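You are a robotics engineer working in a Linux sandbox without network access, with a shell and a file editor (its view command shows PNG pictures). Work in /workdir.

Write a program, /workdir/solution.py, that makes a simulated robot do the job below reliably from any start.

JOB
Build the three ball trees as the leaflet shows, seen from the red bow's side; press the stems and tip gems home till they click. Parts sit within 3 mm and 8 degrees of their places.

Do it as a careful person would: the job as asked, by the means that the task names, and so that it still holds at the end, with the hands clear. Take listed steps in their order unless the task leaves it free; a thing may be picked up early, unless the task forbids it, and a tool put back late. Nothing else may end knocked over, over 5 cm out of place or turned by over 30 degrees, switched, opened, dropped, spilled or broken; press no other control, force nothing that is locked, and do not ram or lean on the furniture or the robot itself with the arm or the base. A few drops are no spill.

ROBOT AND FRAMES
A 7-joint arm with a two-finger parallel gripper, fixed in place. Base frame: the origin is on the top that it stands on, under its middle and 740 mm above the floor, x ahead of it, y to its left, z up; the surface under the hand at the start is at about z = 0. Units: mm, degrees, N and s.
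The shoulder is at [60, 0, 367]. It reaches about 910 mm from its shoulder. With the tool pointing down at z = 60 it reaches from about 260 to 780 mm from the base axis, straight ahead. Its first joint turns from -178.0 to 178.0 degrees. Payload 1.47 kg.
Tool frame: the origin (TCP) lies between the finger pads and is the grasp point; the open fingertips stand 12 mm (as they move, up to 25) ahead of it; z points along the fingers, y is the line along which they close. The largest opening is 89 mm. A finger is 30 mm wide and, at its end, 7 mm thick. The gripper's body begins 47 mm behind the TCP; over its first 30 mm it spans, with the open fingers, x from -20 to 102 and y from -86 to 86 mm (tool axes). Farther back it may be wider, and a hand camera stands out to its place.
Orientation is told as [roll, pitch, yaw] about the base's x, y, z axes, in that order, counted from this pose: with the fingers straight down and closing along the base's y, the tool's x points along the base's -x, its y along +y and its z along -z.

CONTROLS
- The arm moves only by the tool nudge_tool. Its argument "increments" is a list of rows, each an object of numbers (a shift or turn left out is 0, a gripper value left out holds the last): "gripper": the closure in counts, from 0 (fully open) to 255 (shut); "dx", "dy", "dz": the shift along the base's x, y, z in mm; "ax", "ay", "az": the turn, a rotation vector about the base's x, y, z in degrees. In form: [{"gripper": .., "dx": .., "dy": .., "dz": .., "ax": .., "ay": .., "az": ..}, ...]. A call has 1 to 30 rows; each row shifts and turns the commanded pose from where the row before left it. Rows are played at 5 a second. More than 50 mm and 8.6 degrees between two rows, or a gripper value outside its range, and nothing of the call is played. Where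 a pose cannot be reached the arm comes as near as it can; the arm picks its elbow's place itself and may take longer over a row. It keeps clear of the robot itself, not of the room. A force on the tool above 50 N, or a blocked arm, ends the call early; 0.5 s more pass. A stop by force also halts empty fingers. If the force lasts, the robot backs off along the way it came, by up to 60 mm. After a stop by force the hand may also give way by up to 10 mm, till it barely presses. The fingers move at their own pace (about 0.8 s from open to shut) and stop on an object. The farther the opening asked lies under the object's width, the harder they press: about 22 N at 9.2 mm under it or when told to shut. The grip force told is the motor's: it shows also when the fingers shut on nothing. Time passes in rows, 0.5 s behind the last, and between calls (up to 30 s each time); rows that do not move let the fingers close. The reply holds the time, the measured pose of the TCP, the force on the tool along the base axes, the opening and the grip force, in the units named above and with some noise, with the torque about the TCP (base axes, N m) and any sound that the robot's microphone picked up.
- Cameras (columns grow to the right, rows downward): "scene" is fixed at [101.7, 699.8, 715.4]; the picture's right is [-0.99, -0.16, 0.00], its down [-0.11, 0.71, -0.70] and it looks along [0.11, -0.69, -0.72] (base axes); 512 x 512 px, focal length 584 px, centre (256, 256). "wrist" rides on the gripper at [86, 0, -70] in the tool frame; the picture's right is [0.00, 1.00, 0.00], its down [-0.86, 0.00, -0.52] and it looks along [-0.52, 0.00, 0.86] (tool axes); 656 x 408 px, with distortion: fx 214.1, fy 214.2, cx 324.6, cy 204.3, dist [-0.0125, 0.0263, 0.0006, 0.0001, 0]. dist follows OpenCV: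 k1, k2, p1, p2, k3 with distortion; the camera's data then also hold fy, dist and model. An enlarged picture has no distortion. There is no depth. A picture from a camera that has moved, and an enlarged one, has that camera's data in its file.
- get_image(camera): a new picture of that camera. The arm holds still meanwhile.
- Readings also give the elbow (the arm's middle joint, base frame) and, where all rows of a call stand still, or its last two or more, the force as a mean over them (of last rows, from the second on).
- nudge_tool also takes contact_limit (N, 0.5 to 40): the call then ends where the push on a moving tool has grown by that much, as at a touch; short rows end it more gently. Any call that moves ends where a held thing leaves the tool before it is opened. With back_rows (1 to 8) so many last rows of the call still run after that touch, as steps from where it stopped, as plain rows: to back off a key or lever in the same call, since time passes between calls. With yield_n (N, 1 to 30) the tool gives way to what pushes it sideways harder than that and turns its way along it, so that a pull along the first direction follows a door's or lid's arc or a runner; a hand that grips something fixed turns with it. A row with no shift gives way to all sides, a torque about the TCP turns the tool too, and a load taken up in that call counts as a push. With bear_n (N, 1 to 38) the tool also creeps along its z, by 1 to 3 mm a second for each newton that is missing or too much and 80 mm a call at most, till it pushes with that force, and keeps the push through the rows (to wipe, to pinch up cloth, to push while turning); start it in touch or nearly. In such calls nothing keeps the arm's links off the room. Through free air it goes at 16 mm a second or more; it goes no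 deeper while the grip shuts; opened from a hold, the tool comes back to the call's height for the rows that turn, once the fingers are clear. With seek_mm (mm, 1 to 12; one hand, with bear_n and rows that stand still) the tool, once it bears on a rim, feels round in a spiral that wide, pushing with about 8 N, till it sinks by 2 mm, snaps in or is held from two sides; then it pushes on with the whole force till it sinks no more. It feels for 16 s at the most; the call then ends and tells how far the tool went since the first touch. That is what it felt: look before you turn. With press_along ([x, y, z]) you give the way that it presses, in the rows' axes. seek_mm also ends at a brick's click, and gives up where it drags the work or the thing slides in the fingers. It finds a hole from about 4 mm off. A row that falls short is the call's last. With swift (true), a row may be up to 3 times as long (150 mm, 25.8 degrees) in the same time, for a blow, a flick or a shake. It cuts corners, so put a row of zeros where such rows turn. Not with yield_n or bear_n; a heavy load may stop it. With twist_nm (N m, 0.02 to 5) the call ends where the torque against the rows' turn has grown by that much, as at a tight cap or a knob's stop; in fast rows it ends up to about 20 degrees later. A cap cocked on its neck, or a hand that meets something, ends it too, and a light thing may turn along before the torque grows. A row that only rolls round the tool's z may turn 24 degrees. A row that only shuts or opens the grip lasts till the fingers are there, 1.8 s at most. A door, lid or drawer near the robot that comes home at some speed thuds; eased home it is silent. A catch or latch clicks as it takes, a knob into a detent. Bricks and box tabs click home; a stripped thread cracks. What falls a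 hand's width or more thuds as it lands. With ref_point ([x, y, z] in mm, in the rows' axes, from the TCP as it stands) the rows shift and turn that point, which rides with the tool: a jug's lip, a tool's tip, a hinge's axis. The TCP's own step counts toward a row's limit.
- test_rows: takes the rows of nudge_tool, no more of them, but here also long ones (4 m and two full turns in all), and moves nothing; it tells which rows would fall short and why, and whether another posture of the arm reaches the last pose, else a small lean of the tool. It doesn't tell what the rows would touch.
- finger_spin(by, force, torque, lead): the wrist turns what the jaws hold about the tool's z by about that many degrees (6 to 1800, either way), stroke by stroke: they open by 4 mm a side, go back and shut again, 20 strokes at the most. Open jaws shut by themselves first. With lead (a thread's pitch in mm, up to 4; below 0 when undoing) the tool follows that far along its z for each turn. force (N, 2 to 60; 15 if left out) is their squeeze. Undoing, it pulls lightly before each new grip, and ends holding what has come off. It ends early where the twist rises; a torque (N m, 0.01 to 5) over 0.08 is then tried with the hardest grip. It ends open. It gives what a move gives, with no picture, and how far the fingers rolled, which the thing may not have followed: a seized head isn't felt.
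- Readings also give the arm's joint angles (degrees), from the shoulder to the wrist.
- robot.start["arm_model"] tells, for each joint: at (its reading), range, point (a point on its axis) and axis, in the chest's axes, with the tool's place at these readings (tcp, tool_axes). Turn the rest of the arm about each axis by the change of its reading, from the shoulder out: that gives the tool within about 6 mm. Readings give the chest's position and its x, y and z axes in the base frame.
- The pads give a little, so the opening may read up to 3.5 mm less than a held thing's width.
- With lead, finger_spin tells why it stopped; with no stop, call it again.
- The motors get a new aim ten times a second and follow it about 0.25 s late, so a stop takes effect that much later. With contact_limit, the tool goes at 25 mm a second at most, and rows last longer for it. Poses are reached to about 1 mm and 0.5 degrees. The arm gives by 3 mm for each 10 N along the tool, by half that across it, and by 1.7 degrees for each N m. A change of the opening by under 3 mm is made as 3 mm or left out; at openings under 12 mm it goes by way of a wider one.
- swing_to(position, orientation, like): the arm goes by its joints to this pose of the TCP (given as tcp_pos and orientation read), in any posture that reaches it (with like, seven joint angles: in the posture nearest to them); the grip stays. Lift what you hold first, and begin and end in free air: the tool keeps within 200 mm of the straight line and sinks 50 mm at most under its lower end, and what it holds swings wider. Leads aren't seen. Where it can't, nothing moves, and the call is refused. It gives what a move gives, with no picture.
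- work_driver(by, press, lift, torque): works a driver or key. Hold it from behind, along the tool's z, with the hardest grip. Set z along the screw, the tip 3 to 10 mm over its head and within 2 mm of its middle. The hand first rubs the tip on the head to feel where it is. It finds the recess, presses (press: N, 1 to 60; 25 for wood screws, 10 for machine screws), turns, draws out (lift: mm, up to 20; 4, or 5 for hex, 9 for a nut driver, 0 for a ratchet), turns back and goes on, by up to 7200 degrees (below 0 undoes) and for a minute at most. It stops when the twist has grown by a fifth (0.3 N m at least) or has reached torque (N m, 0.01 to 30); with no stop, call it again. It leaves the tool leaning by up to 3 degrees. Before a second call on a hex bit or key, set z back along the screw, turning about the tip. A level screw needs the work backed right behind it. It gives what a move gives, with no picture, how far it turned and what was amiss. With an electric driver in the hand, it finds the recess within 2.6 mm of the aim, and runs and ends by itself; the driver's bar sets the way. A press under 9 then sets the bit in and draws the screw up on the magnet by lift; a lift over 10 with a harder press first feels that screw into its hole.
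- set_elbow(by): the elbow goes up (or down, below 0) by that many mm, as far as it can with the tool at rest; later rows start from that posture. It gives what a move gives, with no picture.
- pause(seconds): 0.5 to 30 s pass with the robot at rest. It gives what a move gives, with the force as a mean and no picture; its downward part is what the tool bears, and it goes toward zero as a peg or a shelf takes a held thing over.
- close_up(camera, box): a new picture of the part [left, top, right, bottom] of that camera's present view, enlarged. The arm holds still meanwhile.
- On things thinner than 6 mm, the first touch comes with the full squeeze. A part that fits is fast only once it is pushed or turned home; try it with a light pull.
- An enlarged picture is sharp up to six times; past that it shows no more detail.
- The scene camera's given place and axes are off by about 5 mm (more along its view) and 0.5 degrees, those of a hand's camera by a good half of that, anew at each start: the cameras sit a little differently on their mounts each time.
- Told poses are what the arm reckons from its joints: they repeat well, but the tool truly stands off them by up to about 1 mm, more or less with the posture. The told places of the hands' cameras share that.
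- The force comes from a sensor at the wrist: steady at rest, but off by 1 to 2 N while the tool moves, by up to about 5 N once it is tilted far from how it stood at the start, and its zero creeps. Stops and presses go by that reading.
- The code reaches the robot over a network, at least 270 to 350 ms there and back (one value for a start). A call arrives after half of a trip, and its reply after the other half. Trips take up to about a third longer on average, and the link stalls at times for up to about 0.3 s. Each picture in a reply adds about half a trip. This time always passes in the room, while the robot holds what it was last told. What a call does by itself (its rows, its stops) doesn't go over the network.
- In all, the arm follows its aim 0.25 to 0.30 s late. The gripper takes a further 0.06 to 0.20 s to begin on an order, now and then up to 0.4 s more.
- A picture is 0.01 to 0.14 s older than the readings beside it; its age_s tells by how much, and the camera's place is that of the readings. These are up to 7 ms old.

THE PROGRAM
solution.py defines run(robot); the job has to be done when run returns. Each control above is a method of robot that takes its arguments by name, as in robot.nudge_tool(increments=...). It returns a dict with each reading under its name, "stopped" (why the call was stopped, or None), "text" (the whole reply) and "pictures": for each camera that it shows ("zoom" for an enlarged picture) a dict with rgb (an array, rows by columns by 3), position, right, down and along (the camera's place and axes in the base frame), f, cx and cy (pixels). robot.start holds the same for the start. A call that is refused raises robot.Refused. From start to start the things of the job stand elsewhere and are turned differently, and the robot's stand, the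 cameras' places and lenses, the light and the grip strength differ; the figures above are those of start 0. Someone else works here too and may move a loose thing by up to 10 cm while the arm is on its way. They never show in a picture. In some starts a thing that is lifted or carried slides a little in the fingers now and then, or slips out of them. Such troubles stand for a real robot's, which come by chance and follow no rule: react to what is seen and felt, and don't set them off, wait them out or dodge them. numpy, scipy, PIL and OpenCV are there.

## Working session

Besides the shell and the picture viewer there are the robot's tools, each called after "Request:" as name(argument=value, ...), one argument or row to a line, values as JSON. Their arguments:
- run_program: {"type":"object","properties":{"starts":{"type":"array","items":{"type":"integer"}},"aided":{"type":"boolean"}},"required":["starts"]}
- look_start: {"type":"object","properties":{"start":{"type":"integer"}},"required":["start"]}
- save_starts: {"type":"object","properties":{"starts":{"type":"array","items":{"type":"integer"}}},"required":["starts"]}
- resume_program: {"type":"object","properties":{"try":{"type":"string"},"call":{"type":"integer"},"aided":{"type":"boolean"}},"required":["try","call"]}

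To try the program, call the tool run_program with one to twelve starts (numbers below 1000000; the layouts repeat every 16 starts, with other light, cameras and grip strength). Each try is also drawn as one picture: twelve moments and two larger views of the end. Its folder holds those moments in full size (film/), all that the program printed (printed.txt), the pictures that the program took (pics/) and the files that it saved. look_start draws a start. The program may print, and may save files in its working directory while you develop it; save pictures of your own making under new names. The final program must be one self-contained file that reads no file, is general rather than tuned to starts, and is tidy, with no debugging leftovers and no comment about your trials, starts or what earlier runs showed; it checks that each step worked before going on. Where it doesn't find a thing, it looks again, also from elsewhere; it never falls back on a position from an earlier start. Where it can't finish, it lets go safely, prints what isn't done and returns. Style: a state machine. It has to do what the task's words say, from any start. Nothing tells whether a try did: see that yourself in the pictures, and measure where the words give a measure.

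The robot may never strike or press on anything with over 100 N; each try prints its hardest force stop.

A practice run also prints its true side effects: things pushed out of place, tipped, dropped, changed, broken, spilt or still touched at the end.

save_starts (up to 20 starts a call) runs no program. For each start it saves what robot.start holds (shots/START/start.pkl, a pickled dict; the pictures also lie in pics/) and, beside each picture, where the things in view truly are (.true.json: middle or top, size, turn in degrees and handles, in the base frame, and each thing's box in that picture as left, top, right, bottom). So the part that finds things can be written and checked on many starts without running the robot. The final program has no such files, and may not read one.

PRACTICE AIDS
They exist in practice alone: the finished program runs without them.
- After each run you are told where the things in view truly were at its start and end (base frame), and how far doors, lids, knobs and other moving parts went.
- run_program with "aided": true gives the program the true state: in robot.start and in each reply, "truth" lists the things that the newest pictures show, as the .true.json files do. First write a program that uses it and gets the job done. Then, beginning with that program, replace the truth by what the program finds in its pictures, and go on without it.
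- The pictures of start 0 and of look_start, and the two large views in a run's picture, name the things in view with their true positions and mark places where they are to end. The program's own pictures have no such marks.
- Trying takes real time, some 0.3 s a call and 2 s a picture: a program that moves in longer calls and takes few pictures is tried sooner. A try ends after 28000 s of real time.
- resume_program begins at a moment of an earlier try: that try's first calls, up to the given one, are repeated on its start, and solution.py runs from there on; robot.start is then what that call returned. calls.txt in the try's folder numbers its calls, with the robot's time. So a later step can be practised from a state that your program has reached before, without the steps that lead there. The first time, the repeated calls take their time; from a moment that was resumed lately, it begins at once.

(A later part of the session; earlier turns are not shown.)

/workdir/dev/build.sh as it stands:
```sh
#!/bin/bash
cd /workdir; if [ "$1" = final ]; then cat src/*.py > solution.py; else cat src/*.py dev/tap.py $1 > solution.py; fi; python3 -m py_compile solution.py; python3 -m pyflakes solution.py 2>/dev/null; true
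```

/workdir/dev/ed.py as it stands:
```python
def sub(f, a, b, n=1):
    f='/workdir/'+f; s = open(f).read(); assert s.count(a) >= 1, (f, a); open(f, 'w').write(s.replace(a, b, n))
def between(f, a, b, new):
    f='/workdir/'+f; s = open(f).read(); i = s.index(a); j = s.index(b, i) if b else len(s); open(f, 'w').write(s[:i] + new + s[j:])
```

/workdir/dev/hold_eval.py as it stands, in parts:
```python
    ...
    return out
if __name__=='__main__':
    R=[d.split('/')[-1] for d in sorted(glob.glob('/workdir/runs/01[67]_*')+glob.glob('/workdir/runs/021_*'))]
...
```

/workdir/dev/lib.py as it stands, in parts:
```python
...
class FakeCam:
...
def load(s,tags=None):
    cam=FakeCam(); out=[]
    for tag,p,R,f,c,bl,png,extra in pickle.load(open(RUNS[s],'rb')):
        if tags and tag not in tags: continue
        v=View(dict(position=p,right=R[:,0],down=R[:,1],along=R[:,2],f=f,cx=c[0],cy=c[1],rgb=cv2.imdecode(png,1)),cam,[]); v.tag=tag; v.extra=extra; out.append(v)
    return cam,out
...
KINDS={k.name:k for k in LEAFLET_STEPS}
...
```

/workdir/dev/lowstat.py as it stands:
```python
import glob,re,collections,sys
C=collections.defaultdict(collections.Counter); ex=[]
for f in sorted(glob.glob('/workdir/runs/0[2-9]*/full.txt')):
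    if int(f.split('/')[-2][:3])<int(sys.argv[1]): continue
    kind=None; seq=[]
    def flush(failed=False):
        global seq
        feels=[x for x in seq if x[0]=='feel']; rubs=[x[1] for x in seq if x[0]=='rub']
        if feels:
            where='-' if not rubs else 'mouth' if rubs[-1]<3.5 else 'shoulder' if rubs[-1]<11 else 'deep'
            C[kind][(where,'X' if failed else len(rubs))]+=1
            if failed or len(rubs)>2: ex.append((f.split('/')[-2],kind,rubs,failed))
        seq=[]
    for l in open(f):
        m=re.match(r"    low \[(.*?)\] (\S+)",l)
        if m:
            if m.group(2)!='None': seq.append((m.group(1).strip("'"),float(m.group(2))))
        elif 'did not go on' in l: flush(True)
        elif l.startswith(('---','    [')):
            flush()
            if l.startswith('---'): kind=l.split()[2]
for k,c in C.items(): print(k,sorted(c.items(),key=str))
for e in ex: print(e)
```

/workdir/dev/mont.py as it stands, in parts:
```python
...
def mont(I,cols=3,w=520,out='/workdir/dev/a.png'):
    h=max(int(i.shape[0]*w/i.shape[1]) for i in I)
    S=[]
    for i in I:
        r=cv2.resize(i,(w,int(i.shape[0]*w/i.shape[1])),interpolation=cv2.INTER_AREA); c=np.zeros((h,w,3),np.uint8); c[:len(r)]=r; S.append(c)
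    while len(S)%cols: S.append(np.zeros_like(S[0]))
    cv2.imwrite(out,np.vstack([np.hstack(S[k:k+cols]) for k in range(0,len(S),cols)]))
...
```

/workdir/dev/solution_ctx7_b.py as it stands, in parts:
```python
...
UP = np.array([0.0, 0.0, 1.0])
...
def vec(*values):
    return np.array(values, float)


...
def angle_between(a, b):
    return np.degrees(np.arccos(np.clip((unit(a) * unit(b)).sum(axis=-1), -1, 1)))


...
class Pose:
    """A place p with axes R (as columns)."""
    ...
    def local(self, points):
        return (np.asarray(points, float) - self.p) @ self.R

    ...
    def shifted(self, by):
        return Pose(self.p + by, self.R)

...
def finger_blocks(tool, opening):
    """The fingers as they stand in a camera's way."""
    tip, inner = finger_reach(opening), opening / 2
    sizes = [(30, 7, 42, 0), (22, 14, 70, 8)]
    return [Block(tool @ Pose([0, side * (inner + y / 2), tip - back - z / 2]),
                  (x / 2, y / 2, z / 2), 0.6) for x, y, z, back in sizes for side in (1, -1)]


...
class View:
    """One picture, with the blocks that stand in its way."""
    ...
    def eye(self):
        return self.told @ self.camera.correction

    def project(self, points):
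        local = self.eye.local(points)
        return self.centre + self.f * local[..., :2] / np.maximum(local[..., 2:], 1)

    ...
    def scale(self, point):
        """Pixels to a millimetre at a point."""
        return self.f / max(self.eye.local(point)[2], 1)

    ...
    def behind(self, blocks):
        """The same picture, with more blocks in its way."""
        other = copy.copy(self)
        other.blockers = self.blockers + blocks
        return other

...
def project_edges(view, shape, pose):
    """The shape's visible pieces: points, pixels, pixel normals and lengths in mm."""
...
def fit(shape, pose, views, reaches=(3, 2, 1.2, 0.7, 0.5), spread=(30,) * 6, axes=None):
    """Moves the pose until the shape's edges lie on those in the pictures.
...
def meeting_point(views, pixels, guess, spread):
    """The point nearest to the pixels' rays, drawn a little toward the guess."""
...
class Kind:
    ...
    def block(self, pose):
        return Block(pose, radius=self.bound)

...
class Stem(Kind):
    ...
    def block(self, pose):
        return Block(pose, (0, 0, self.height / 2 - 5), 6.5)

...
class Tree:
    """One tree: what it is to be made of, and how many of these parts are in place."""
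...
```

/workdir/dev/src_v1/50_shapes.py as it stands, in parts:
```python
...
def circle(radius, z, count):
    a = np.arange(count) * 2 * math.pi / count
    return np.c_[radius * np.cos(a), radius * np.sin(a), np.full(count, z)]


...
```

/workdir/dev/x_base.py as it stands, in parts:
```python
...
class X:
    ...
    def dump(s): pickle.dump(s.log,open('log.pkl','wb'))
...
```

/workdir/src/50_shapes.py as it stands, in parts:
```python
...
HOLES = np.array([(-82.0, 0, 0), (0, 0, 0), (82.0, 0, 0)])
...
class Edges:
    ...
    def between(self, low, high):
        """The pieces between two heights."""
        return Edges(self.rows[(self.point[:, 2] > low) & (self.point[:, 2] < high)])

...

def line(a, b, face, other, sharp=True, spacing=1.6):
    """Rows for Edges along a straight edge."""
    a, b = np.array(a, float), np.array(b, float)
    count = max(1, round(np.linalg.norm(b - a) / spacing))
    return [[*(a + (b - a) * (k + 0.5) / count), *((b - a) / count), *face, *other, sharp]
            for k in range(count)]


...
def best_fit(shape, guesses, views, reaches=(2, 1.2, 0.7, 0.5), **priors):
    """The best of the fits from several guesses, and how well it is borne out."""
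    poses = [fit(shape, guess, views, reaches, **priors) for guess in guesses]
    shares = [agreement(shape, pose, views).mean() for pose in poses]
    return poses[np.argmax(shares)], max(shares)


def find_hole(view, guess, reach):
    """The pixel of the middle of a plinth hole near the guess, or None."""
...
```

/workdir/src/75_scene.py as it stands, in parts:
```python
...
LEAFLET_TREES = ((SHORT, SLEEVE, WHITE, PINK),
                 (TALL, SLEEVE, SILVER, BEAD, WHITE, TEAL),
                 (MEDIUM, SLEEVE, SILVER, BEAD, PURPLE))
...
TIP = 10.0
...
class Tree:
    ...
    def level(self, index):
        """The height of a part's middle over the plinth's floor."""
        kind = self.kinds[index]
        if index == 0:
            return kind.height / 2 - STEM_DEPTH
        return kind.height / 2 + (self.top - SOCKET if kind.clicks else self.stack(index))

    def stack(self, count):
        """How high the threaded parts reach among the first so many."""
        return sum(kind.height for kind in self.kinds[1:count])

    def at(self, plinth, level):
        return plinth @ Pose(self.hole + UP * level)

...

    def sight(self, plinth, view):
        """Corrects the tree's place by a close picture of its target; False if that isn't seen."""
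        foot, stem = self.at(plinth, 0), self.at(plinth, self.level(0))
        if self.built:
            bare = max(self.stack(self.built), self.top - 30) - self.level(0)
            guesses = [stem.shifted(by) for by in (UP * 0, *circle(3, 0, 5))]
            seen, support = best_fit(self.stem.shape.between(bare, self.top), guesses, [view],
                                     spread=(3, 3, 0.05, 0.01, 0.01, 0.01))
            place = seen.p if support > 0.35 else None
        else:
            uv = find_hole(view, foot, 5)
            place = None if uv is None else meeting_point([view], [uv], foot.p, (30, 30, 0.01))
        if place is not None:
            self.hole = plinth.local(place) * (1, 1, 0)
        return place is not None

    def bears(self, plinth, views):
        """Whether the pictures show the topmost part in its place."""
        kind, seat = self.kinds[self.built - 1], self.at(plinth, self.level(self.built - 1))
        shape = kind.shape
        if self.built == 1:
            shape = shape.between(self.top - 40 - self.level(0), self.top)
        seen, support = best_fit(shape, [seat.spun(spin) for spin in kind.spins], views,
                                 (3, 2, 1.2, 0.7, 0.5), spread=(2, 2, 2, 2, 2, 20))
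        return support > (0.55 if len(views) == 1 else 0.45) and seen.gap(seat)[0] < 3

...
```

View /workdir/dev/a.png

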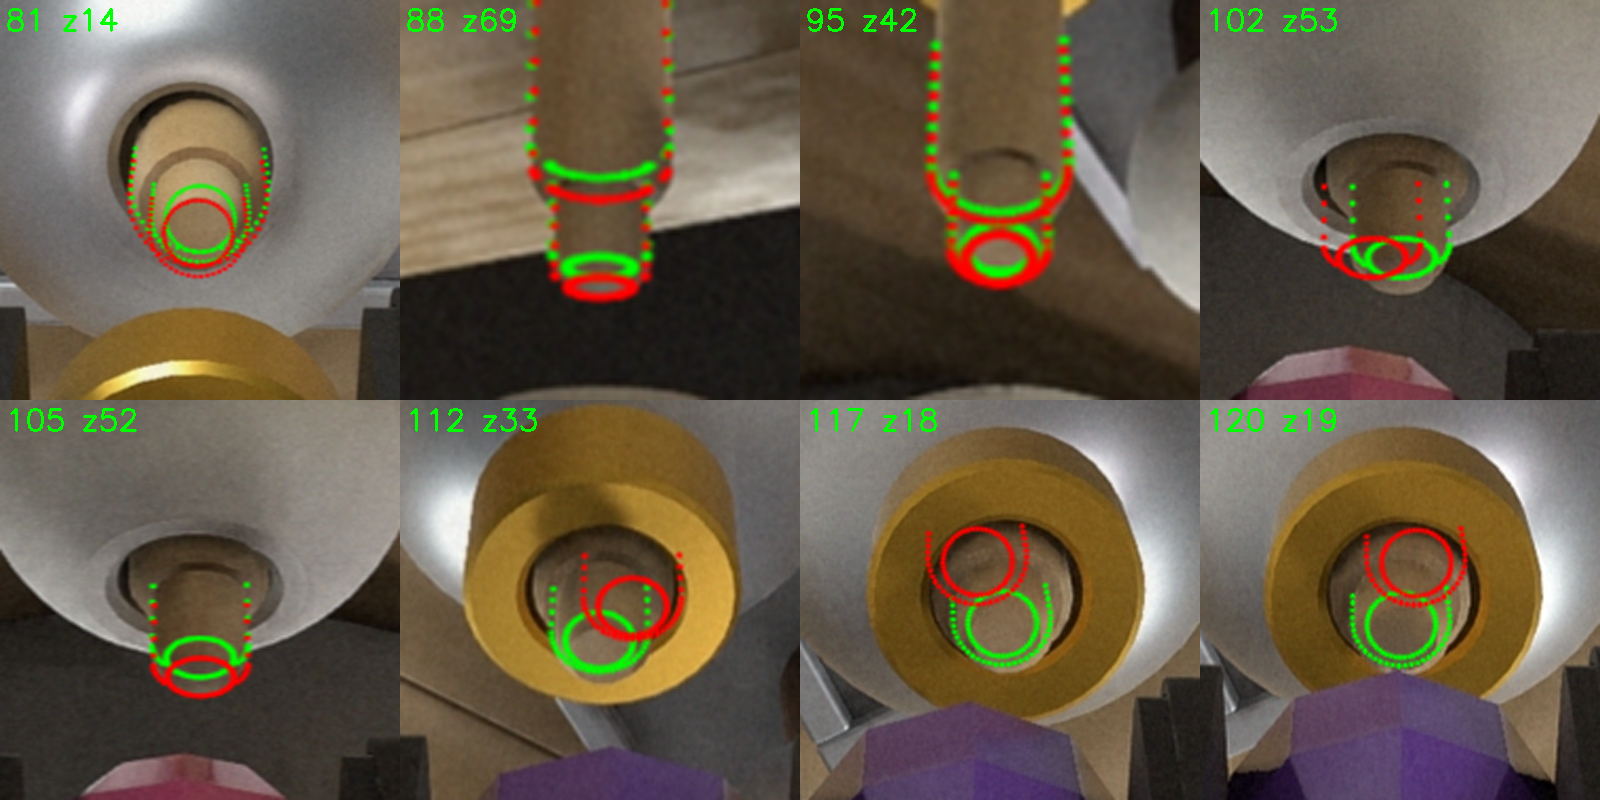

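```bash
cd /workdir
cat > dev/aims.py <<'EOF'
import glob,pickle
out=[]
for f in sorted(glob.glob('/workdir/runs/0[2-9]*/log.pkl')):
    n=f.split('/')[-2]
    if int(n[:3]) in (20,24): continue
    L=pickle.load(open(f,'rb'))
    out.append((n,[(i,e) for i,e in enumerate(L) if e[0]=='aim']))
pickle.dump(out,open('/workdir/dev/aims.pkl','wb')); print(len(out),sum(len(x[1]) for x in out))
EOF
timeout 500 python3 dev/aims.py; ls -la dev/aims.pkl; python3 dev/lowstat.py 21 | cut -c1-330; sed -n '/^def calibrate/,/^def bow/p' src/60_survey.py | head -50
```

```text
33 453
-rw-r--r-- 1 agent agent 102337611 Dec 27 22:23 dev/aims.pkl
stem [(('-', 0), 81), (('deep', 'X'), 2), (('mouth', 'X'), 3), (('mouth', 1), 16), (('mouth', 4), 3), (('shoulder', 'X'), 3), (('shoulder', 1), 7), (('shoulder', 2), 1)]
sleeve [(('-', 0), 62), (('deep', 1), 7), (('deep', 2), 7), (('shoulder', 'X'), 2), (('shoulder', 1), 2), (('shoulder', 2), 2)]
ball [(('-', 0), 77), (('deep', 1), 6), (('deep', 2), 17), (('shoulder', 'X'), 1), (('shoulder', 1), 1), (('shoulder', 2), 3), (('shoulder', 3), 2), (('shoulder', 4), 1)]
bead [(('-', 0), 48), (('deep', 2), 1), (('shoulder', 1), 2), (('shoulder', 2), 2)]
gem [(('-', 0), 101), (('mouth', 'X'), 9), (('mouth', 1), 1), (('shoulder', 1), 1)]
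('021_start12', 'stem', [0.7, 0.7, 0.7, 0.7, 0.8, 0.8], True)
('021_start12', 'stem', [1.1, 1.1, 1.2, 2.3, 3.8, 12.3], True)
('021_start12', 'stem', [1.3, 1.3, 2.5, 3.6, 11.6, 11.7], True)
('023_start40', 'stem', [-0.1, -0.1, 0.0, 0.4, 0.5, 0.8], True)
('023_start40', 'stem', [1.1, 1.2, 1.4, 1.8, 2.5, 3.0], True)
('023_start40', 'stem', [1.2, 1.3, 1.3, 2.6], False)
('026_start10013', 'sleeve', [6.6, 6.6, 6.6, 6.6, 6.7, 6.7], True)
('026_start10013', 'sleeve', [7.0, 7.0, 7.0, 7.0, 7.0, 7.0], True)
('026_start8021', 'ball', [6.6, 6.6, 6.7, 6.7, 6.7, 6.7], True)
('026_start9003', 'ball', [8.2, 9.5, 10.5], False)
('027_start13008', 'stem', [5.2, 5.3, 5.2, 5.3, 5.3, 5.3], True)
('027_start13008', 'stem', [5.0, 5.0, 5.0, 5.0, 5.0, 5.1], True)
('027_start13008', 'stem', [4.5, 4.5, 4.5, 4.5, 4.5, 4.5], True)
('027_start13008', 'ball', [7.0, 7.8, 9.0, 9.5], False)
('027_start14003', 'stem', [0.6, 0.9, 1.0, 1.8], False)
('027_start16012', 'stem', [0.6, 0.6, 1.7, 3.4], False)
('033_start50005', 'ball', [7.1, 9.0, 10.4], False)
('033_start50005', 'gem', [-1.7, -1.7, -1.6, -1.2, -1.5, -0.8], True)
('033_start50005', 'gem', [-1.6, -1.4, -1.0, -0.2, -0.5, 0.4], True)
('033_start50005', 'gem', [-1.0, -0.9, -0.9, -0.9, -0.8, -0.8], True)
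('033_start50005', 'gem', [-1.4, -1.3, -1.3, -1.2, -1.1, -1.1], True)
('033_start50005', 'gem', [-1.3, -1.2, -1.2, -1.0, -0.9, -0.9], True)
('033_start50005', 'gem', [-1.7, -1.4, -1.3, -1.5, -0.5, -1.1], True)
('033_start50005', 'gem', [-1.6, -1.5, -1.5, -1.4, -1.1, -1.2], True)
('033_start50005', 'gem', [-1.7, -1.6, -1.6, -1.5, -1.3, -1.0], True)
('033_start50005', 'gem', [-1.5, -1.5, -1.4, -1.4, -1.3, -1.4], True)
```

```bash
cd /workdir && cp -r src dev/src_v7 && python3 - <<'EOF'
import sys; sys.path.insert(0,'dev')
from ed import *
sub('src/50_shapes.py','''def line(a, b, face, other, sharp=True, spacing=1.6):''','''class Stack:
    """Shapes on one axis, given as (shape, height) pairs."""

    def __init__(self, members):
        self.members = members

    def seen(self, eye):
        points, tangents = zip(*(shape.seen(eye - UP * z) for shape, z in self.members))
        return (np.vstack([own + UP * z for own, (_, z) in zip(points, self.members)]),
                np.vstack(tangents))


def line(a, b, face, other, sharp=True, spacing=1.6):''')
between('src/75_scene.py','''    def sight(self, plinth, view):''','''    def bears(''','''    def crown(self):
        """The edges of the stem's bare end, and of a part that comes near its tip."""
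        bare, middle = self.stack(self.built), self.level(0)
        members = [(self.stem.shape.between(max(bare, self.top - 30) - middle, self.top), middle)]
        if bare > self.top - 30:
            members.append((self.kinds[self.built - 1].shape, self.level(self.built - 1)))
        return Stack(members)

    def sight(self, plinth, view):
        """Corrects the tree's place by a close picture of its target; False if that isn't seen.

        What a slanting view shows may as well be an error in height, so it counts less.
        """
        foot = self.at(plinth, 0)
        target = UP * (self.top - TIP / 2 if self.built else 0)
        if self.built:
            guesses = [foot.shifted(by) for by in (UP * 0, *circle(3, 0, 5))]
            seen, support = best_fit(self.crown(), guesses, [view],
                                     spread=(3, 3, 0.05, 0.01, 0.01, 0.01))
            uv = view.project(seen.at(target)) if support > 0.35 else None
        else:
            uv = find_hole(view, foot, 5)
        if uv is not None:
            place = meeting_point([view], [uv], foot.at(target), (12, 12, 8))
            self.hole = plinth.local(place) * (1, 1, 0)
        return uv is not None

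''')
EOF
cat > dev/aim_eval.py <<'EOF'
import sys; sys.path.insert(0,'dev')
from lib import *
def mk(rec):
    tag,p,R,f,c,_,png,e=rec
    cam=FakeCam(); cam.correction=Pose(*e['corr']); tool=Pose(*e['tool'])
    v=View(dict(position=p,right=R[:,0],down=R[:,1],along=R[:,2],f=f,cx=c[0],cy=c[1],rgb=cv2.imdecode(png,1)),cam,finger_blocks(tool,e['opening']))
    v.e,v.tool,v.kind=e,tool,KINDS.get(e['kind'])
    for k in ('hold','plinth'): setattr(v,k,Pose(*e[k]))
    return v
def old(self,plinth,view):
    foot, stem = self.at(plinth, 0), self.at(plinth, self.level(0))
    if self.built:
        bare = max(self.stack(self.built), self.top - 30) - self.level(0)
        guesses = [stem.shifted(by) for by in (UP * 0, *circle(3, 0, 5))]
        seen, support = best_fit(self.stem.shape.between(bare, self.top), guesses, [view], spread=(3, 3, 0.05, 0.01, 0.01, 0.01))
        place = seen.p if support > 0.35 else None
    else:
        uv = find_hole(view, foot, 5)
        place = None if uv is None else meeting_point([view], [uv], foot.p, (30, 30, 0.01))
    if place is not None: self.hole = plinth.local(place) * (1, 1, 0)
    return place is not None
if __name__=='__main__':
    import lib
    sup=[0]; bf=lib.best_fit
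    def wrap(*a,**k):
        r=bf(*a,**k); sup[0]=r[1]; return r
    lib.best_fit=wrap
    rows=[]
    for n,recs in pickle.load(open('dev/aims.pkl','rb')):
        T={m:[Tree(x,h,k) for x,h,k in zip(('left','middle','right'),HOLES,LEAFLET_TREES)] for m in 'on'}; last=None
        for i,rec in recs:
            v=mk(rec); name,built,_=v.e['tree']; k=('left','middle','right').index(name)
            if last is not None and not np.allclose(last.p,v.plinth.p):
                for m in T:
                    for t,h in zip(T[m],HOLES): t.hole=h
            last=v.plinth; w=v.behind([v.kind.block(v.tool@v.hold)]); r={}
            for m,f in (('o',old),('n',Tree.sight)):
                t=T[m][k]; t.built=built; sup[0]=1; ok=f(t,v.plinth,w); r[m]=(ok,(t.hole-HOLES[k])[:2])
            z=angle_between(v.eye.p-t.at(v.plinth,t.top if built else 0).p,UP)
            rows.append((n,i,v.kind.name.split()[-1],z,r['o'],r['n'],sup[0]))
    pickle.dump(rows,open('dev/aim_rows.pkl','wb'))
    for kind in ('stem','sleeve','ball','bead','gem'):
        R=[r for r in rows if r[2]==kind]
        print(kind,len(R),*['%s miss %d pct %s'%(m,sum(not r[j][0] for r in R),np.percentile([np.linalg.norm(r[j][1]) for r in R],[50,90,98,100])) for m,j in (('old',4),('new',5))],'sup',np.percentile([r[6] for r in R],[0,5,50]))
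    for r in rows:
        if np.linalg.norm(r[5][1])>2.2 or not r[5][0]: print(r[0],r[1],r[2],round(r[3]),r[4],r[5],round(r[6],2))
EOF
timeout 570 python3 dev/aim_eval.py | cut -c1-190 | head -50
```

```text
stem 107 old miss 0 pct [0.37 0.9  1.24 2.53] new miss 0 pct [0.35 0.86 1.09 2.  ] sup [1. 1. 1.]
sleeve 82 old miss 0 pct [0.55 1.25 1.75 2.48] new miss 0 pct [0.45 0.93 1.31 2.34] sup [0.47 0.55 0.7 ]
ball 108 old miss 0 pct [0.61 1.34 2.15 5.47] new miss 0 pct [0.58 1.15 1.75 2.33] sup [0.44 0.52 0.66]
bead 53 old miss 0 pct [0.54 1.14 1.79 2.01] new miss 0 pct [0.53 1.07 1.64 1.67] sup [0.52 0.53 0.63]
gem 103 old miss 0 pct [0.66 1.56 3.72 4.29] new miss 0 pct [0.78 1.41 2.28 2.96] sup [0.5  0.65 0.75]
021_start12 56 sleeve 44 (True, array([-0.01, -2.48])) (True, array([-0.02, -2.34])) 0.53
021_start12 117 ball 53 (True, array([-0.03, -2.34])) (True, array([-0.04, -2.33])) 0.48
021_start12 129 gem 54 (True, array([-0.08, -3.4 ])) (True, array([-0.74, -2.87])) 0.72
021_start12 141 gem 43 (True, array([ 0.02, -1.66])) (True, array([-0.42, -2.35])) 0.73
033_start50005 105 gem 55 (True, array([-2.07,  1.81])) (True, array([-1.48,  1.76])) 0.72
```

```bash
cd /workdir && cat > dev/t.py <<'EOF'
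import sys; sys.path.insert(0,'dev')
from aim_eval import *
rows=pickle.load(open('dev/aim_rows.pkl','rb'))
print([(r[1],r[2],r[5][1].round(1).tolist()) for r in rows if r[0]=='033_start50005' and r[1]>80])
want={'033_start50005':(81,102,105,112,117,120),'021_start12':(129,141)}; I=[]
for n,recs in pickle.load(open('dev/aims.pkl','rb')):
  for i,rec in recs:
    if i in want.get(n,()):
        v=mk(rec); name,built,hole=v.e['tree']; k=('left','middle','right').index(name); t=Tree(name,HOLES[k],LEAFLET_TREES[k]); t.built=built
        w=v.behind([v.kind.block(v.tool@v.hold)]); foot=t.at(v.plinth,0)
        seen,s=best_fit(t.crown(),[foot.shifted(by) for by in (UP*0,*circle(3,0,5))],[w],spread=(3,3,.05,.01,.01,.01))
        im=bgr(v)
        for u in project_edges(w,t.crown(),seen)[1]: cv2.circle(im,tuple(int(round(x*8)) for x in u),4,(0,0,255),-1,cv2.LINE_AA,3)
        p=foot.at((0,0,t.top-8)); u=v.project(p); h=int(22*v.scale(p))
        im=cv2.resize(cv2.getRectSubPix(im,(2*h,2*h),tuple(map(float,u))),(380,380),interpolation=cv2.INTER_CUBIC)
        cv2.putText(im,'%d %.2f'%(i,s),(5,30),0,1,(0,255,0),2); I.append(im)
mont(I,4,380)
EOF
timeout 300 python3 dev/t.py; grep "fit bears" runs/033_start50005/full.txt | awk '{printf "%s; ", $0}' | sed 's/fit bears//g; s/  */ /g' | cut -c1-900; echo; grep "fit hover" runs/021_start12/full.txt | tail -5;  grep "fit hover" runs/033_start50005/full.txt | tail -12 | head -4
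```

```text
[(81, 'bead', [-0.8, -0.6]), (88, 'ball', [-0.1, 1.9]), (95, 'ball', [-1.0, 0.6]), (102, 'gem', [-1.2, 1.4]), (105, 'gem', [-1.5, 1.8]), (112, 'gem', [-1.2, 0.5]), (117, 'gem', [-0.3, 0.8]), (120, 'gem', [0.0, 0.9]), (126, 'gem', [-1.2, 0.2]), (129, 'gem', [-1.4, 0.2]), (132, 'gem', [-0.8, 0.6]), (138, 'gem', [-0.9, 0.4]), (141, 'gem', [-0.6, 0.4]), (147, 'gem', [-1.4, 0.9])]
 [-0.24 0.12 0.1 ] 0.76; [-0.34 0.3 0.31] 0.79; [-0.1 0.2 0.28] 0.8; [ 0.32 -0.55 0.46] 0.77; [1.13 0.9 0.12] 0.77; [ 0.38 -0.06 0.59] 0.76; [0.95 0.27 0.34] 0.68; [0.11 0.39 0.39] 0.69; [ 0.28 -0.38 0.84] 0.74; [-1.46 0.68 0.95] 0.84; [ 1.38 -1.97 -1.5 ] 0.6; [ 0.11 -0.3 0.86] 0.89; [2.09 0.97 1.65] 0.7; [0.81 0.7 1.42] 0.82; [2.03 0.81 1.94] 0.7; [0.73 0.84 1.53] 0.8; 

  fit hover [-1.14  0.41 -0.  ] 0.46
  fit hover [-1.84 -0.43  0.  ] 0.75
  fit hover [-0.92  0.87 -0.  ] 0.45
  fit hover [-0.23  0.67  0.  ] 0.49
  fit hover [-1.91 -0.74  0.  ] 0.85
  fit hover [-0.97  0.2   0.  ] 0.78
  fit hover [-1.01  0.11  0.  ] 0.83
  fit hover [-0.57 -0.04  0.  ] 0.76
  fit hover [-0.61  0.17  0.  ] 0.75
```

View /workdir/dev/a.png

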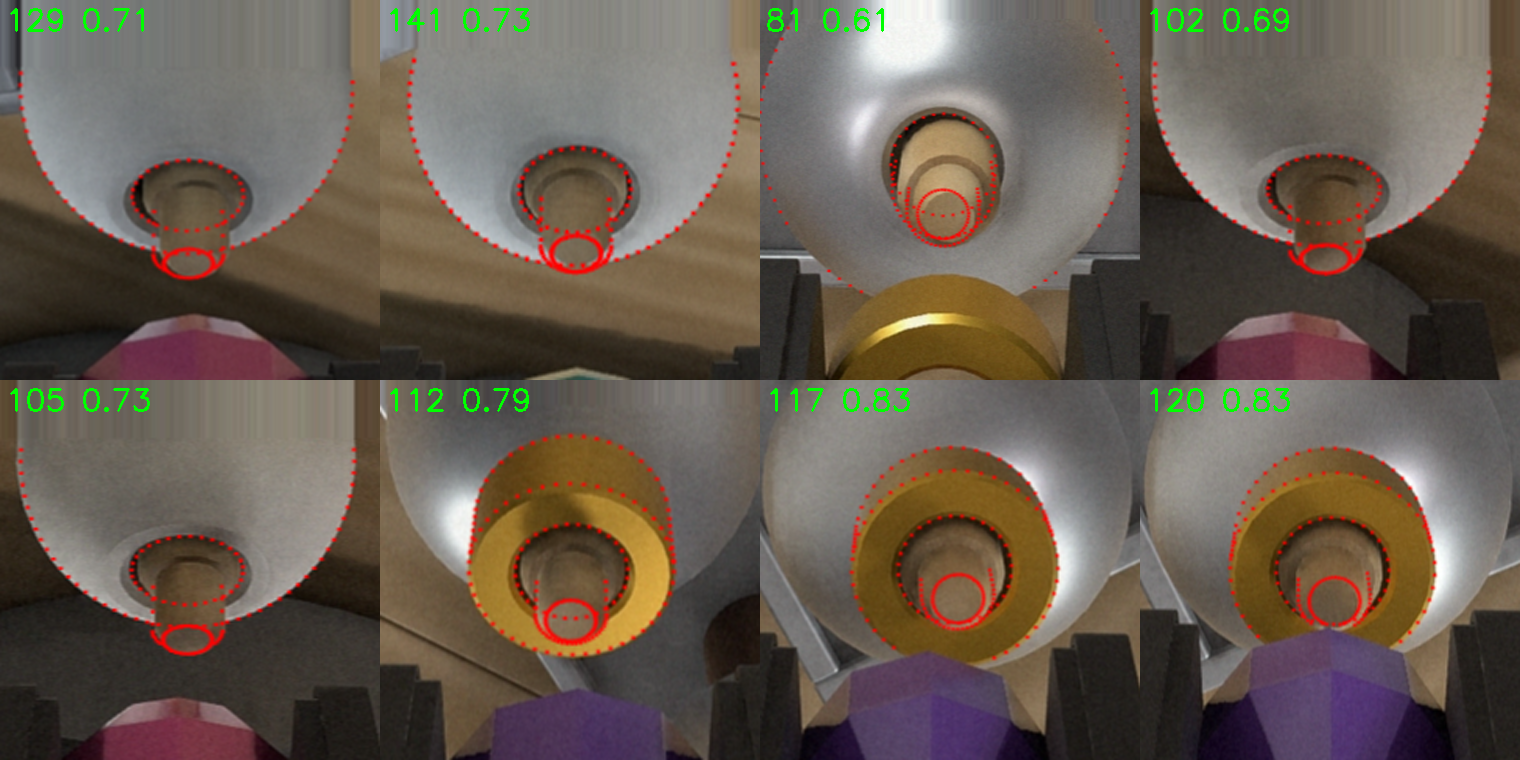

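```bash
cd /workdir && python3 - <<'EOF'
import sys; sys.path.insert(0,'dev')
from ed import *
between('src/75_scene.py','''    def crown(self):''','''    def bears(''','''    def find_tip(self, foot, view):
        """Where a picture shows the tree's foot to be, going by the stem's tip, or None.

        A tip that hardly stands out of a part is first found together with that part.
        """
        covered, middle = self.stack(self.built), self.level(0)
        members = [(self.stem.shape.between(max(covered, self.top - 30) - middle, self.top), middle)]
        if covered > self.top - 30:
            members.append((self.kinds[self.built - 1].shape, self.level(self.built - 1)))
        guesses = [foot.shifted(by) for by in (UP * 0, *circle(3, 0, 5))]
        sliding = vec(3, 3, 0.05, 0.01, 0.01, 0.01)
        seen, support = best_fit(Stack(members), guesses, [view], spread=sliding)
        if support < 0.35:
            return None
        return fit(Stack(members[:1]), seen, [view], (0.7, 0.5), sliding / 8)

    def sight(self, plinth, view):
        """Corrects the tree's place by a close picture of its target; False if that isn't seen.

        What a slanting view shows may as well be an error in height, so it counts less.
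        """
        foot = self.at(plinth, 0)
        target = UP * (self.top - TIP / 2 if self.built else 0)
        if self.built:
            seen = self.find_tip(foot, view)
            uv = None if seen is None else view.project(seen.at(target))
        else:
            uv = find_hole(view, foot, 5)
        if uv is not None:
            place = meeting_point([view], [uv], foot.at(target), (12, 12, 8))
            self.hole = plinth.local(place) * (1, 1, 0)
        return uv is not None

''')
EOF
cp dev/aim_rows.pkl dev/aim_rows1.pkl; timeout 570 python3 dev/aim_eval.py | cut -c1-190 | head -20; python3 - <<'EOF'
import pickle,numpy as np
A,B=(pickle.load(open('/workdir/dev/'+f,'rb')) for f in ('aim_rows1.pkl','aim_rows.pkl'))
for k in ('sleeve','bead','gem'):
    print(k,'refine',np.percentile([np.linalg.norm(a[5][1]-b[5][1]) for a,b in zip(A,B) if a[2]==k],[50,90,100]).round(2),'vs old: joint',np.percentile([np.linalg.norm(a[5][1]-a[4][1]) for a in A if a[2]==k],[50,90]).round(2),'refined',np.percentile([np.linalg.norm(a[5][1]-a[4][1]) for a in B if a[2]==k],[50,90]).round(2))
EOF
cat src/*.py | awk 'length>100'
```

```text
stem 107 old miss 0 pct [0.37 0.9  1.24 2.53] new miss 0 pct [0.35 0.86 1.09 2.  ] sup [1. 1. 1.]
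sleeve 82 old miss 0 pct [0.55 1.25 1.75 2.48] new miss 0 pct [0.46 0.93 1.31 2.34] sup [0.47 0.55 0.7 ]
ball 108 old miss 0 pct [0.61 1.34 2.15 5.47] new miss 0 pct [0.58 1.17 1.75 2.33] sup [0.41 0.51 0.66]
bead 53 old miss 0 pct [0.54 1.14 1.79 2.01] new miss 0 pct [0.52 1.08 1.65 2.19] sup [0.44 0.52 0.64]
gem 103 old miss 0 pct [0.66 1.56 3.72 4.29] new miss 0 pct [0.75 1.35 2.29 2.98] sup [0.5  0.65 0.75]
021_start12 56 sleeve 44 (True, array([-0.01, -2.48])) (True, array([-0.02, -2.34])) 0.53
021_start12 117 ball 53 (True, array([-0.03, -2.34])) (True, array([-0.04, -2.33])) 0.47
021_start12 129 gem 54 (True, array([-0.08, -3.4 ])) (True, array([-0.72, -2.89])) 0.72
021_start12 141 gem 43 (True, array([ 0.02, -1.66])) (True, array([-0.35, -2.33])) 0.73
033_start50005 105 gem 55 (True, array([-2.07,  1.81])) (True, array([-1.67,  1.6 ])) 0.73
sleeve refine [0.   0.01 0.03] vs old: joint [0.07 0.42] refined [0.07 0.42]
bead refine [0.03 0.29 0.84] vs old: joint [0.11 0.64] refined [0.08 0.54]
gem refine [0.09 0.2  0.31] vs old: joint [0.46 0.83] refined [0.36 0.78]
        members = [(self.stem.shape.between(max(covered, self.top - 30) - middle, self.top), middle)]
```

```bash
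cd /workdir && cat > dev/t2.py <<'EOF'
import sys; sys.path.insert(0,'dev')
from aim_eval import *
res=collections.defaultdict(list)
for n,recs in pickle.load(open('dev/aims.pkl','rb')):
  for i,rec in recs:
    if 'gem' not in rec[7]['kind']: continue
    v=mk(rec); name,built,hole=v.e['tree']; k=('left','middle','right').index(name); t=Tree(name,HOLES[k],LEAFLET_TREES[k]); t.built=built
    w=v.behind([v.kind.block(v.tool@v.hold)]); foot=t.at(v.plinth,0); mid=t.level(0)
    tip=Stack([(t.stem.shape.between(t.stack(built)-mid,t.top),mid)]); both=Stack(tip.members+[(t.kinds[built-1].shape,t.level(built-1))])
    sl=vec(3,3,.05,.01,.01,.01)
    J,_=best_fit(both,[foot.shifted(by) for by in (UP*0,*circle(3,0,5))],[w],spread=sl)
    ref,s=best_fit(tip,[J.shifted(by) for by in (UP*0,*circle(.7,0,5))],[w],(1.2,.7,.5,.5,.5),spread=sl)
    px=lambda a,b: np.linalg.norm(v.project(a.at(UP*t.top))-v.project(b.at(UP*t.top)))/v.scale(foot.at(UP*t.top))
    if s>0.65: res['joint'].append(px(J,ref))
    for d in (8,3,1):
        R=fit(tip,J,[w],(0.7,0.5),sl/d); res['move%d'%d].append(px(R,J))
        if s>0.65: res['err%d'%d].append(px(R,ref))
for k,x in res.items(): print(k,len(x),np.percentile(x,[50,90,100]))
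EOF
timeout 500 python3 dev/t2.py
```

```text
joint 100 [0.43 0.73 1.04]
move8 103 [0.09 0.2  0.27]
err8 100 [0.28 0.68 1.04]
move3 103 [0.22 0.42 0.54]
err3 100 [0.06 0.6  0.98]
move1 103 [0.28 0.48 0.65]
err1 100 [0.03 0.53 0.72]
```

```bash
cd /workdir && python3 - <<'EOF'
import sys; sys.path.insert(0,'dev')
from ed import *
between('src/75_scene.py','''        covered, middle = self.stack(self.built), self.level(0)''','''    def sight(''','''        covered, middle = self.stack(self.built), self.level(0)
        bare = self.stem.shape.between(max(covered, self.top - 30) - middle, self.top)
        members = [(bare, middle)]
        if covered > self.top - 30:
            members.append((self.kinds[self.built - 1].shape, self.level(self.built - 1)))
        guesses = [foot.shifted(by) for by in (UP * 0, *circle(3, 0, 5))]
        sliding = (3, 3, 0.05, 0.01, 0.01, 0.01)
        seen, support = best_fit(Stack(members), guesses, [view], spread=sliding)
        if support < 0.35:
            return None
        return fit(Stack(members[:1]), seen, [view], (0.7, 0.5), sliding)

''')
EOF
cat src/*.py | awk 'length>100'; dev/build.sh
```

```text
(no output)
```

Request:
run_program(
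  starts=[50005,60012,60015,60009],
)

```text
start 50005: the program ran to its end; ended at 889 s after 489 calls; force stops 0; side effects: none; picture: runs/034_start50005/film.png
truly, at the start (base frame, mm): tree plinth middle [285.0, 140.0, 23.0], turned 59.0 degrees; trunk sleeve middle [155.0, 434.0, 12.0], turned 104.0 degrees; drilled white ball middle [281.0, -139.0, 27.0], turned 24.0 degrees; trunk sleeve middle [288.0, 493.0, 20.0], turned 104.0 degrees; drilled silver ball middle [221.0, -291.0, 32.0], turned 164.0 degrees; spacer bead middle [408.0, -122.0, 11.0], turned 47.0 degrees; drilled white ball middle [371.0, -475.0, 21.0], turned -17.0 degrees; trunk sleeve middle [362.0, 498.0, 20.0], turned 36.0 degrees; drilled silver ball middle [309.0, -251.0, 32.0], turned -92.0 degrees; spacer bead middle [376.0, -226.0, 15.0], turned -149.0 degrees; short stem middle [233.0, 435.0, 53.0], turned -90.0 degrees; tip gem middle [191.0, 582.0, 21.0], turned 76.0 degrees; tall stem middle [318.0, 435.0, 84.0], turned -90.0 degrees; tip gem middle [232.0, 398.0, 21.0], turned 1.0 degrees; medium stem middle [403.0, 435.0, 65.0], turned -90.0 degrees; tip gem middle [269.0, 570.0, 21.0], turned 19.0 degrees
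truly, at the end (base frame, mm): tree plinth middle [284.0, 141.0, 23.0], turned 59.0 degrees; trunk sleeve middle [324.0, 212.0, 54.0], turned -79.0 degrees; drilled white ball middle [281.0, 142.0, 146.0], turned 90.0 degrees; trunk sleeve middle [240.0, 72.0, 54.0], turned -28.0 degrees; drilled silver ball middle [323.0, 213.0, 90.0], turned -95.0 degrees; spacer bead middle [324.0, 212.0, 121.0], turned 96.0 degrees; drilled white ball middle [239.0, 72.0, 85.0], turned -154.0 degrees; trunk sleeve middle [281.0, 142.0, 54.0], turned -4.0 degrees; drilled silver ball middle [282.0, 142.0, 90.0], turned -27.0 degrees; spacer bead middle [281.0, 142.0, 121.0], turned -83.0 degrees; tip gem middle [240.0, 72.0, 117.0], turned -3.0 degrees; tip gem middle [282.0, 142.0, 179.0], turned -60.0 degrees; tip gem middle [324.0, 213.0, 142.0], turned -24.0 degrees; stem board middle [318.0, 490.0, 18.0], turned -90.0 degrees; leaflet middle [543.0, 149.0, 133.0], turned -81.0 degrees
5 lines [4, 6, 5] real 599 cpu 70 MB 266

start 60012: the program ran to its end; ended at 909 s after 490 calls; force stops 0; side effects: none; picture: runs/034_start60012/film.png
truly, at the start (base frame, mm): tree plinth middle [314.0, 77.0, 23.0], turned -50.0 degrees; trunk sleeve middle [101.0, 411.0, 12.0], turned -6.0 degrees; drilled white ball middle [313.0, -236.0, 27.0], turned 71.0 degrees; trunk sleeve middle [269.0, 387.0, 20.0], turned 72.0 degrees; drilled silver ball middle [208.0, -243.0, 32.0], turned 0.0 degrees; spacer bead middle [383.0, -306.0, 15.0], turned 112.0 degrees; drilled white ball middle [185.0, -486.0, 19.0], turned -102.0 degrees; trunk sleeve middle [263.0, 446.0, 20.0], turned -178.0 degrees; drilled silver ball middle [320.0, -377.0, 32.0],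 turned -147.0 degrees; spacer bead middle [396.0, -385.0, 15.0], turned 26.0 degrees; short stem middle [233.0, 335.0, 53.0], turned -90.0 degrees; tip gem middle [169.0, 340.0, 13.0], turned 55.0 degrees; tall stem middle [318.0, 335.0, 84.0], turned -90.0 degrees; tip gem middle [375.0, 400.0, 21.0], turned -125.0 degrees; medium stem middle [403.0, 335.0, 65.0], turned -90.0 degrees; tip gem middle [403.0, 458.0, 21.0], turned -90.0 degrees
truly, at the end (base frame, mm): tree plinth middle [315.0, 77.0, 23.0], turned -50.0 degrees; trunk sleeve middle [370.0, 17.0, 54.0], turned -99.0 degrees; drilled white ball middle [263.0, 141.0, 85.0], turned -172.0 degrees; trunk sleeve middle [317.0, 79.0, 54.0], turned 15.0 degrees; drilled silver ball middle [371.0, 17.0, 90.0], turned 38.0 degrees; spacer bead middle [370.0, 17.0, 121.0], turned 150.0 degrees; drilled white ball middle [316.0, 79.0, 146.0], turned -16.0 degrees; trunk sleeve middle [264.0, 141.0, 54.0], turned 154.0 degrees; drilled silver ball middle [317.0, 79.0, 90.0], turned -95.0 degrees; spacer bead middle [316.0, 79.0, 121.0], turned 76.0 degrees; tip gem middle [264.0, 142.0, 117.0], turned 84.0 degrees; tip gem middle [317.0, 79.0, 179.0], turned -147.0 degrees; tip gem middle [370.0, 17.0, 142.0], turned -122.0 degrees; leaflet middle [561.0, 25.0, 133.0], turned -96.0 degrees; stem board middle [318.0, 390.0, 18.0], turned -90.0 degrees
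1 lines [4, 6, 5] real 600 cpu 76 MB 308

start 60015: the program ran to its end; ended at 984 s after 511 calls; force stops 0; side effects: none; picture: runs/034_start60015/film.png
truly, at the start (base frame, mm): tree plinth middle [377.0, -80.0, 23.0], turned -104.0 degrees; trunk sleeve middle [532.0, 260.0, 20.0], turned 12.0 degrees; trunk sleeve middle [511.0, 139.0, 12.0], turned -48.0 degrees; drilled silver ball middle [116.0, -215.0, 32.0], turned -136.0 degrees; spacer bead middle [286.0, -323.0, 12.0], turned -57.0 degrees; drilled white ball middle [223.0, -276.0, 27.0], turned -142.0 degrees; trunk sleeve middle [605.0, 211.0, 20.0], turned 153.0 degrees; drilled silver ball middle [94.0, -410.0, 32.0], turned -124.0 degrees; spacer bead middle [56.0, -275.0, 15.0], turned -10.0 degrees; short stem middle [543.0, 213.0, 53.0], turned -135.0 degrees; tip gem middle [537.0, 352.0, 13.0], turned -77.0 degrees; tall stem middle [603.0, 153.0, 84.0], turned -135.0 degrees; tip gem middle [711.0, 245.0, 21.0], turned 47.0 degrees; medium stem middle [663.0, 93.0, 65.0], turned -135.0 degrees; tip gem middle [630.0, 258.0, 21.0], turned 74.0 degrees; leaflet middle [615.0, -199.0, 133.0], turned -135.0 degrees
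truly, at the end (base frame, mm): tree plinth middle [377.0, -80.0, 23.0], turned -104.0 degrees; trunk sleeve middle [380.0, -81.0, 54.0], turned -116.0 degrees; drilled white ball middle [380.0, -82.0, 146.0], turned 90.0 degrees; trunk sleeve middle [360.0, -160.0, 54.0], turned 18.0 degrees; drilled silver ball middle [381.0, -81.0, 90.0], turned -86.0 degrees; spacer bead middle [380.0, -81.0, 121.0], turned 133.0 degrees; drilled white ball middle [400.0, -2.0, 85.0], turned -104.0 degrees; trunk sleeve middle [400.0, -2.0, 54.0], turned 121.0 degrees; drilled silver ball middle [360.0, -160.0, 90.0], turned -77.0 degrees; spacer bead middle [360.0, -161.0, 121.0], turned 31.0 degrees; tip gem middle [401.0, -2.0, 117.0], turned -123.0 degrees; tip gem middle [380.0, -81.0, 179.0], turned 3.0 degrees; tip gem middle [360.0, -160.0, 142.0], turned 27.0 degrees; leaflet middle [615.0, -199.0, 133.0], turned -135.0 degrees; stem board middle [642.0, 192.0, 18.0], turned -135.0 degrees; ball board middle [131.0, -318.0, 18.0], turned -136.0 degrees
2 lines [4, 6, 5] real 635 cpu 70 MB 314

start 60009: the program ran to its end; ended at 897 s after 470 calls; force stops 0; side effects: none; picture: runs/034_start60009/film.png
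truly, at the start (base frame, mm): tree plinth middle [278.0, 131.0, 23.0], turned 119.0 degrees; trunk sleeve middle [107.0, 449.0, 12.0], turned -91.0 degrees; drilled white ball middle [247.0, -225.0, 27.0], turned 86.0 degrees; trunk sleeve middle [159.0, 589.0, 20.0], turned -45.0 degrees; drilled silver ball middle [179.0, -198.0, 32.0], turned -83.0 degrees; spacer bead middle [250.0, -160.0, 15.0], turned 91.0 degrees; trunk sleeve middle [214.0, 400.0, 20.0], turned -63.0 degrees; drilled silver ball middle [298.0, -333.0, 32.0], turned -71.0 degrees; spacer bead middle [324.0, -241.0, 15.0], turned -4.0 degrees; short stem middle [183.0, 435.0, 53.0], turned -90.0 degrees; tip gem middle [120.0, 506.0, 14.0], turned 97.0 degrees; tall stem middle [268.0, 435.0, 84.0], turned -90.0 degrees; tip gem middle [200.0, 543.0, 21.0], turned -5.0 degrees; medium stem middle [353.0, 435.0, 65.0], turned -90.0 degrees; tip gem middle [274.0, 580.0, 21.0], turned -173.0 degrees; leaflet middle [509.0, 141.0, 133.0], turned -92.0 degrees
truly, at the end (base frame, mm): tree plinth middle [278.0, 131.0, 23.0], turned 119.0 degrees; trunk sleeve middle [314.0, 57.0, 54.0], turned 111.0 degrees; drilled white ball middle [315.0, 57.0, 85.0], turned -170.0 degrees; trunk sleeve middle [276.0, 129.0, 54.0], turned -112.0 degrees; drilled silver ball middle [276.0, 129.0, 90.0], turned -5.0 degrees; spacer bead middle [236.0, 201.0, 121.0], turned -169.0 degrees; drilled white ball middle [275.0, 129.0, 146.0], turned 143.0 degrees; trunk sleeve middle [236.0, 201.0, 54.0], turned 76.0 degrees; drilled silver ball middle [235.0, 201.0, 90.0], turned 29.0 degrees; spacer bead middle [275.0, 130.0, 121.0], turned 63.0 degrees; tip gem middle [275.0, 129.0, 179.0], turned -59.0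 degrees; tip gem middle [236.0, 201.0, 142.0], turned 171.0 degrees; stem board middle [268.0, 490.0, 18.0], turned -90.0 degrees; leaflet middle [509.0, 141.0, 133.0], turned -92.0 degrees
0 lines [4, 6, 5] real 581 cpu 71 MB 269
```

```bash
cd /workdir; for d in runs/034_*; do echo "== $d"; grep -v '^ \|^---\|done$' $d/full.txt | cut -c1-140; done; python3 dev/lowstat.py 34 | cut -c1-300; sed -n '/--- pink gem/,/--- purple/p' runs/034_start60009/full.txt | tail -8 | cut -c1-120; tail -14 runs/034_start60009/full.txt | cut -c1-120
```

```text
== runs/034_start50005
pick: the pink gem has moved
> recover 100
inspect: no pink gem is to be made out where one was seen
> recover 102
> search 102
== runs/034_start60009
== runs/034_start60012
> search 62
== runs/034_start60015
> set_aside 72
> search 93
stem [(('-', 0), 11), (('mouth', 1), 1)]
sleeve [(('-', 0), 9), (('deep', 2), 1), (('shoulder', 1), 2)]
ball [(('-', 0), 16)]
bead [(('-', 0), 8)]
gem [(('-', 0), 12)]
    low ['push'] 6.8 [ 0.  -0.3  2.9] False False
    low ['push'] 6.8 [-0.8  0.   8.3] False False
    low ['push'] 6.7 [-1.1 -1.5 11.1] False False
    low ['push'] 8.5 [-2.5 -0.1 13.7] False True
    low ['push'] 8.5 [ 1.6  1.  -0.4] False True
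    [103 check]
  fit bears [0.21 0.23 0.91] 0.72
--- purple gem right 782
    low ['push'] 8.5 [-2.4 -1.6 15.7] False False
    low ['push'] 10.7 [-1.6 -1.1 14.2] False True
    low ['push'] 10.9 [3.5 1.8 1.5] False True
    [117 check]
  fit bears [0.18 0.12 0.12] 0.83
    [118 check]
  fit bears [0.03 0.26 1.02] 0.72
    [119 check]
  fit bears [-0.04  0.29  0.53] 0.81
    [120 check]
  fit bears [0.63 0.65 1.21] 0.71
left tree: done
middle tree: done
right tree: done
```

View /workdir/runs/034_start60009/film/11_897s.png

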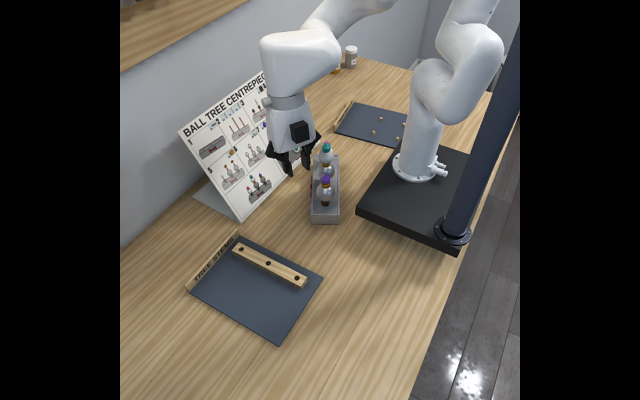

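```bash
cd /workdir && dev/build.sh final; awk 'length>100' solution.py; grep -c "pickle\|dev only\|truth" solution.py; cp solution.py dev/solution_ctx7_c.py
```

```text
0
```

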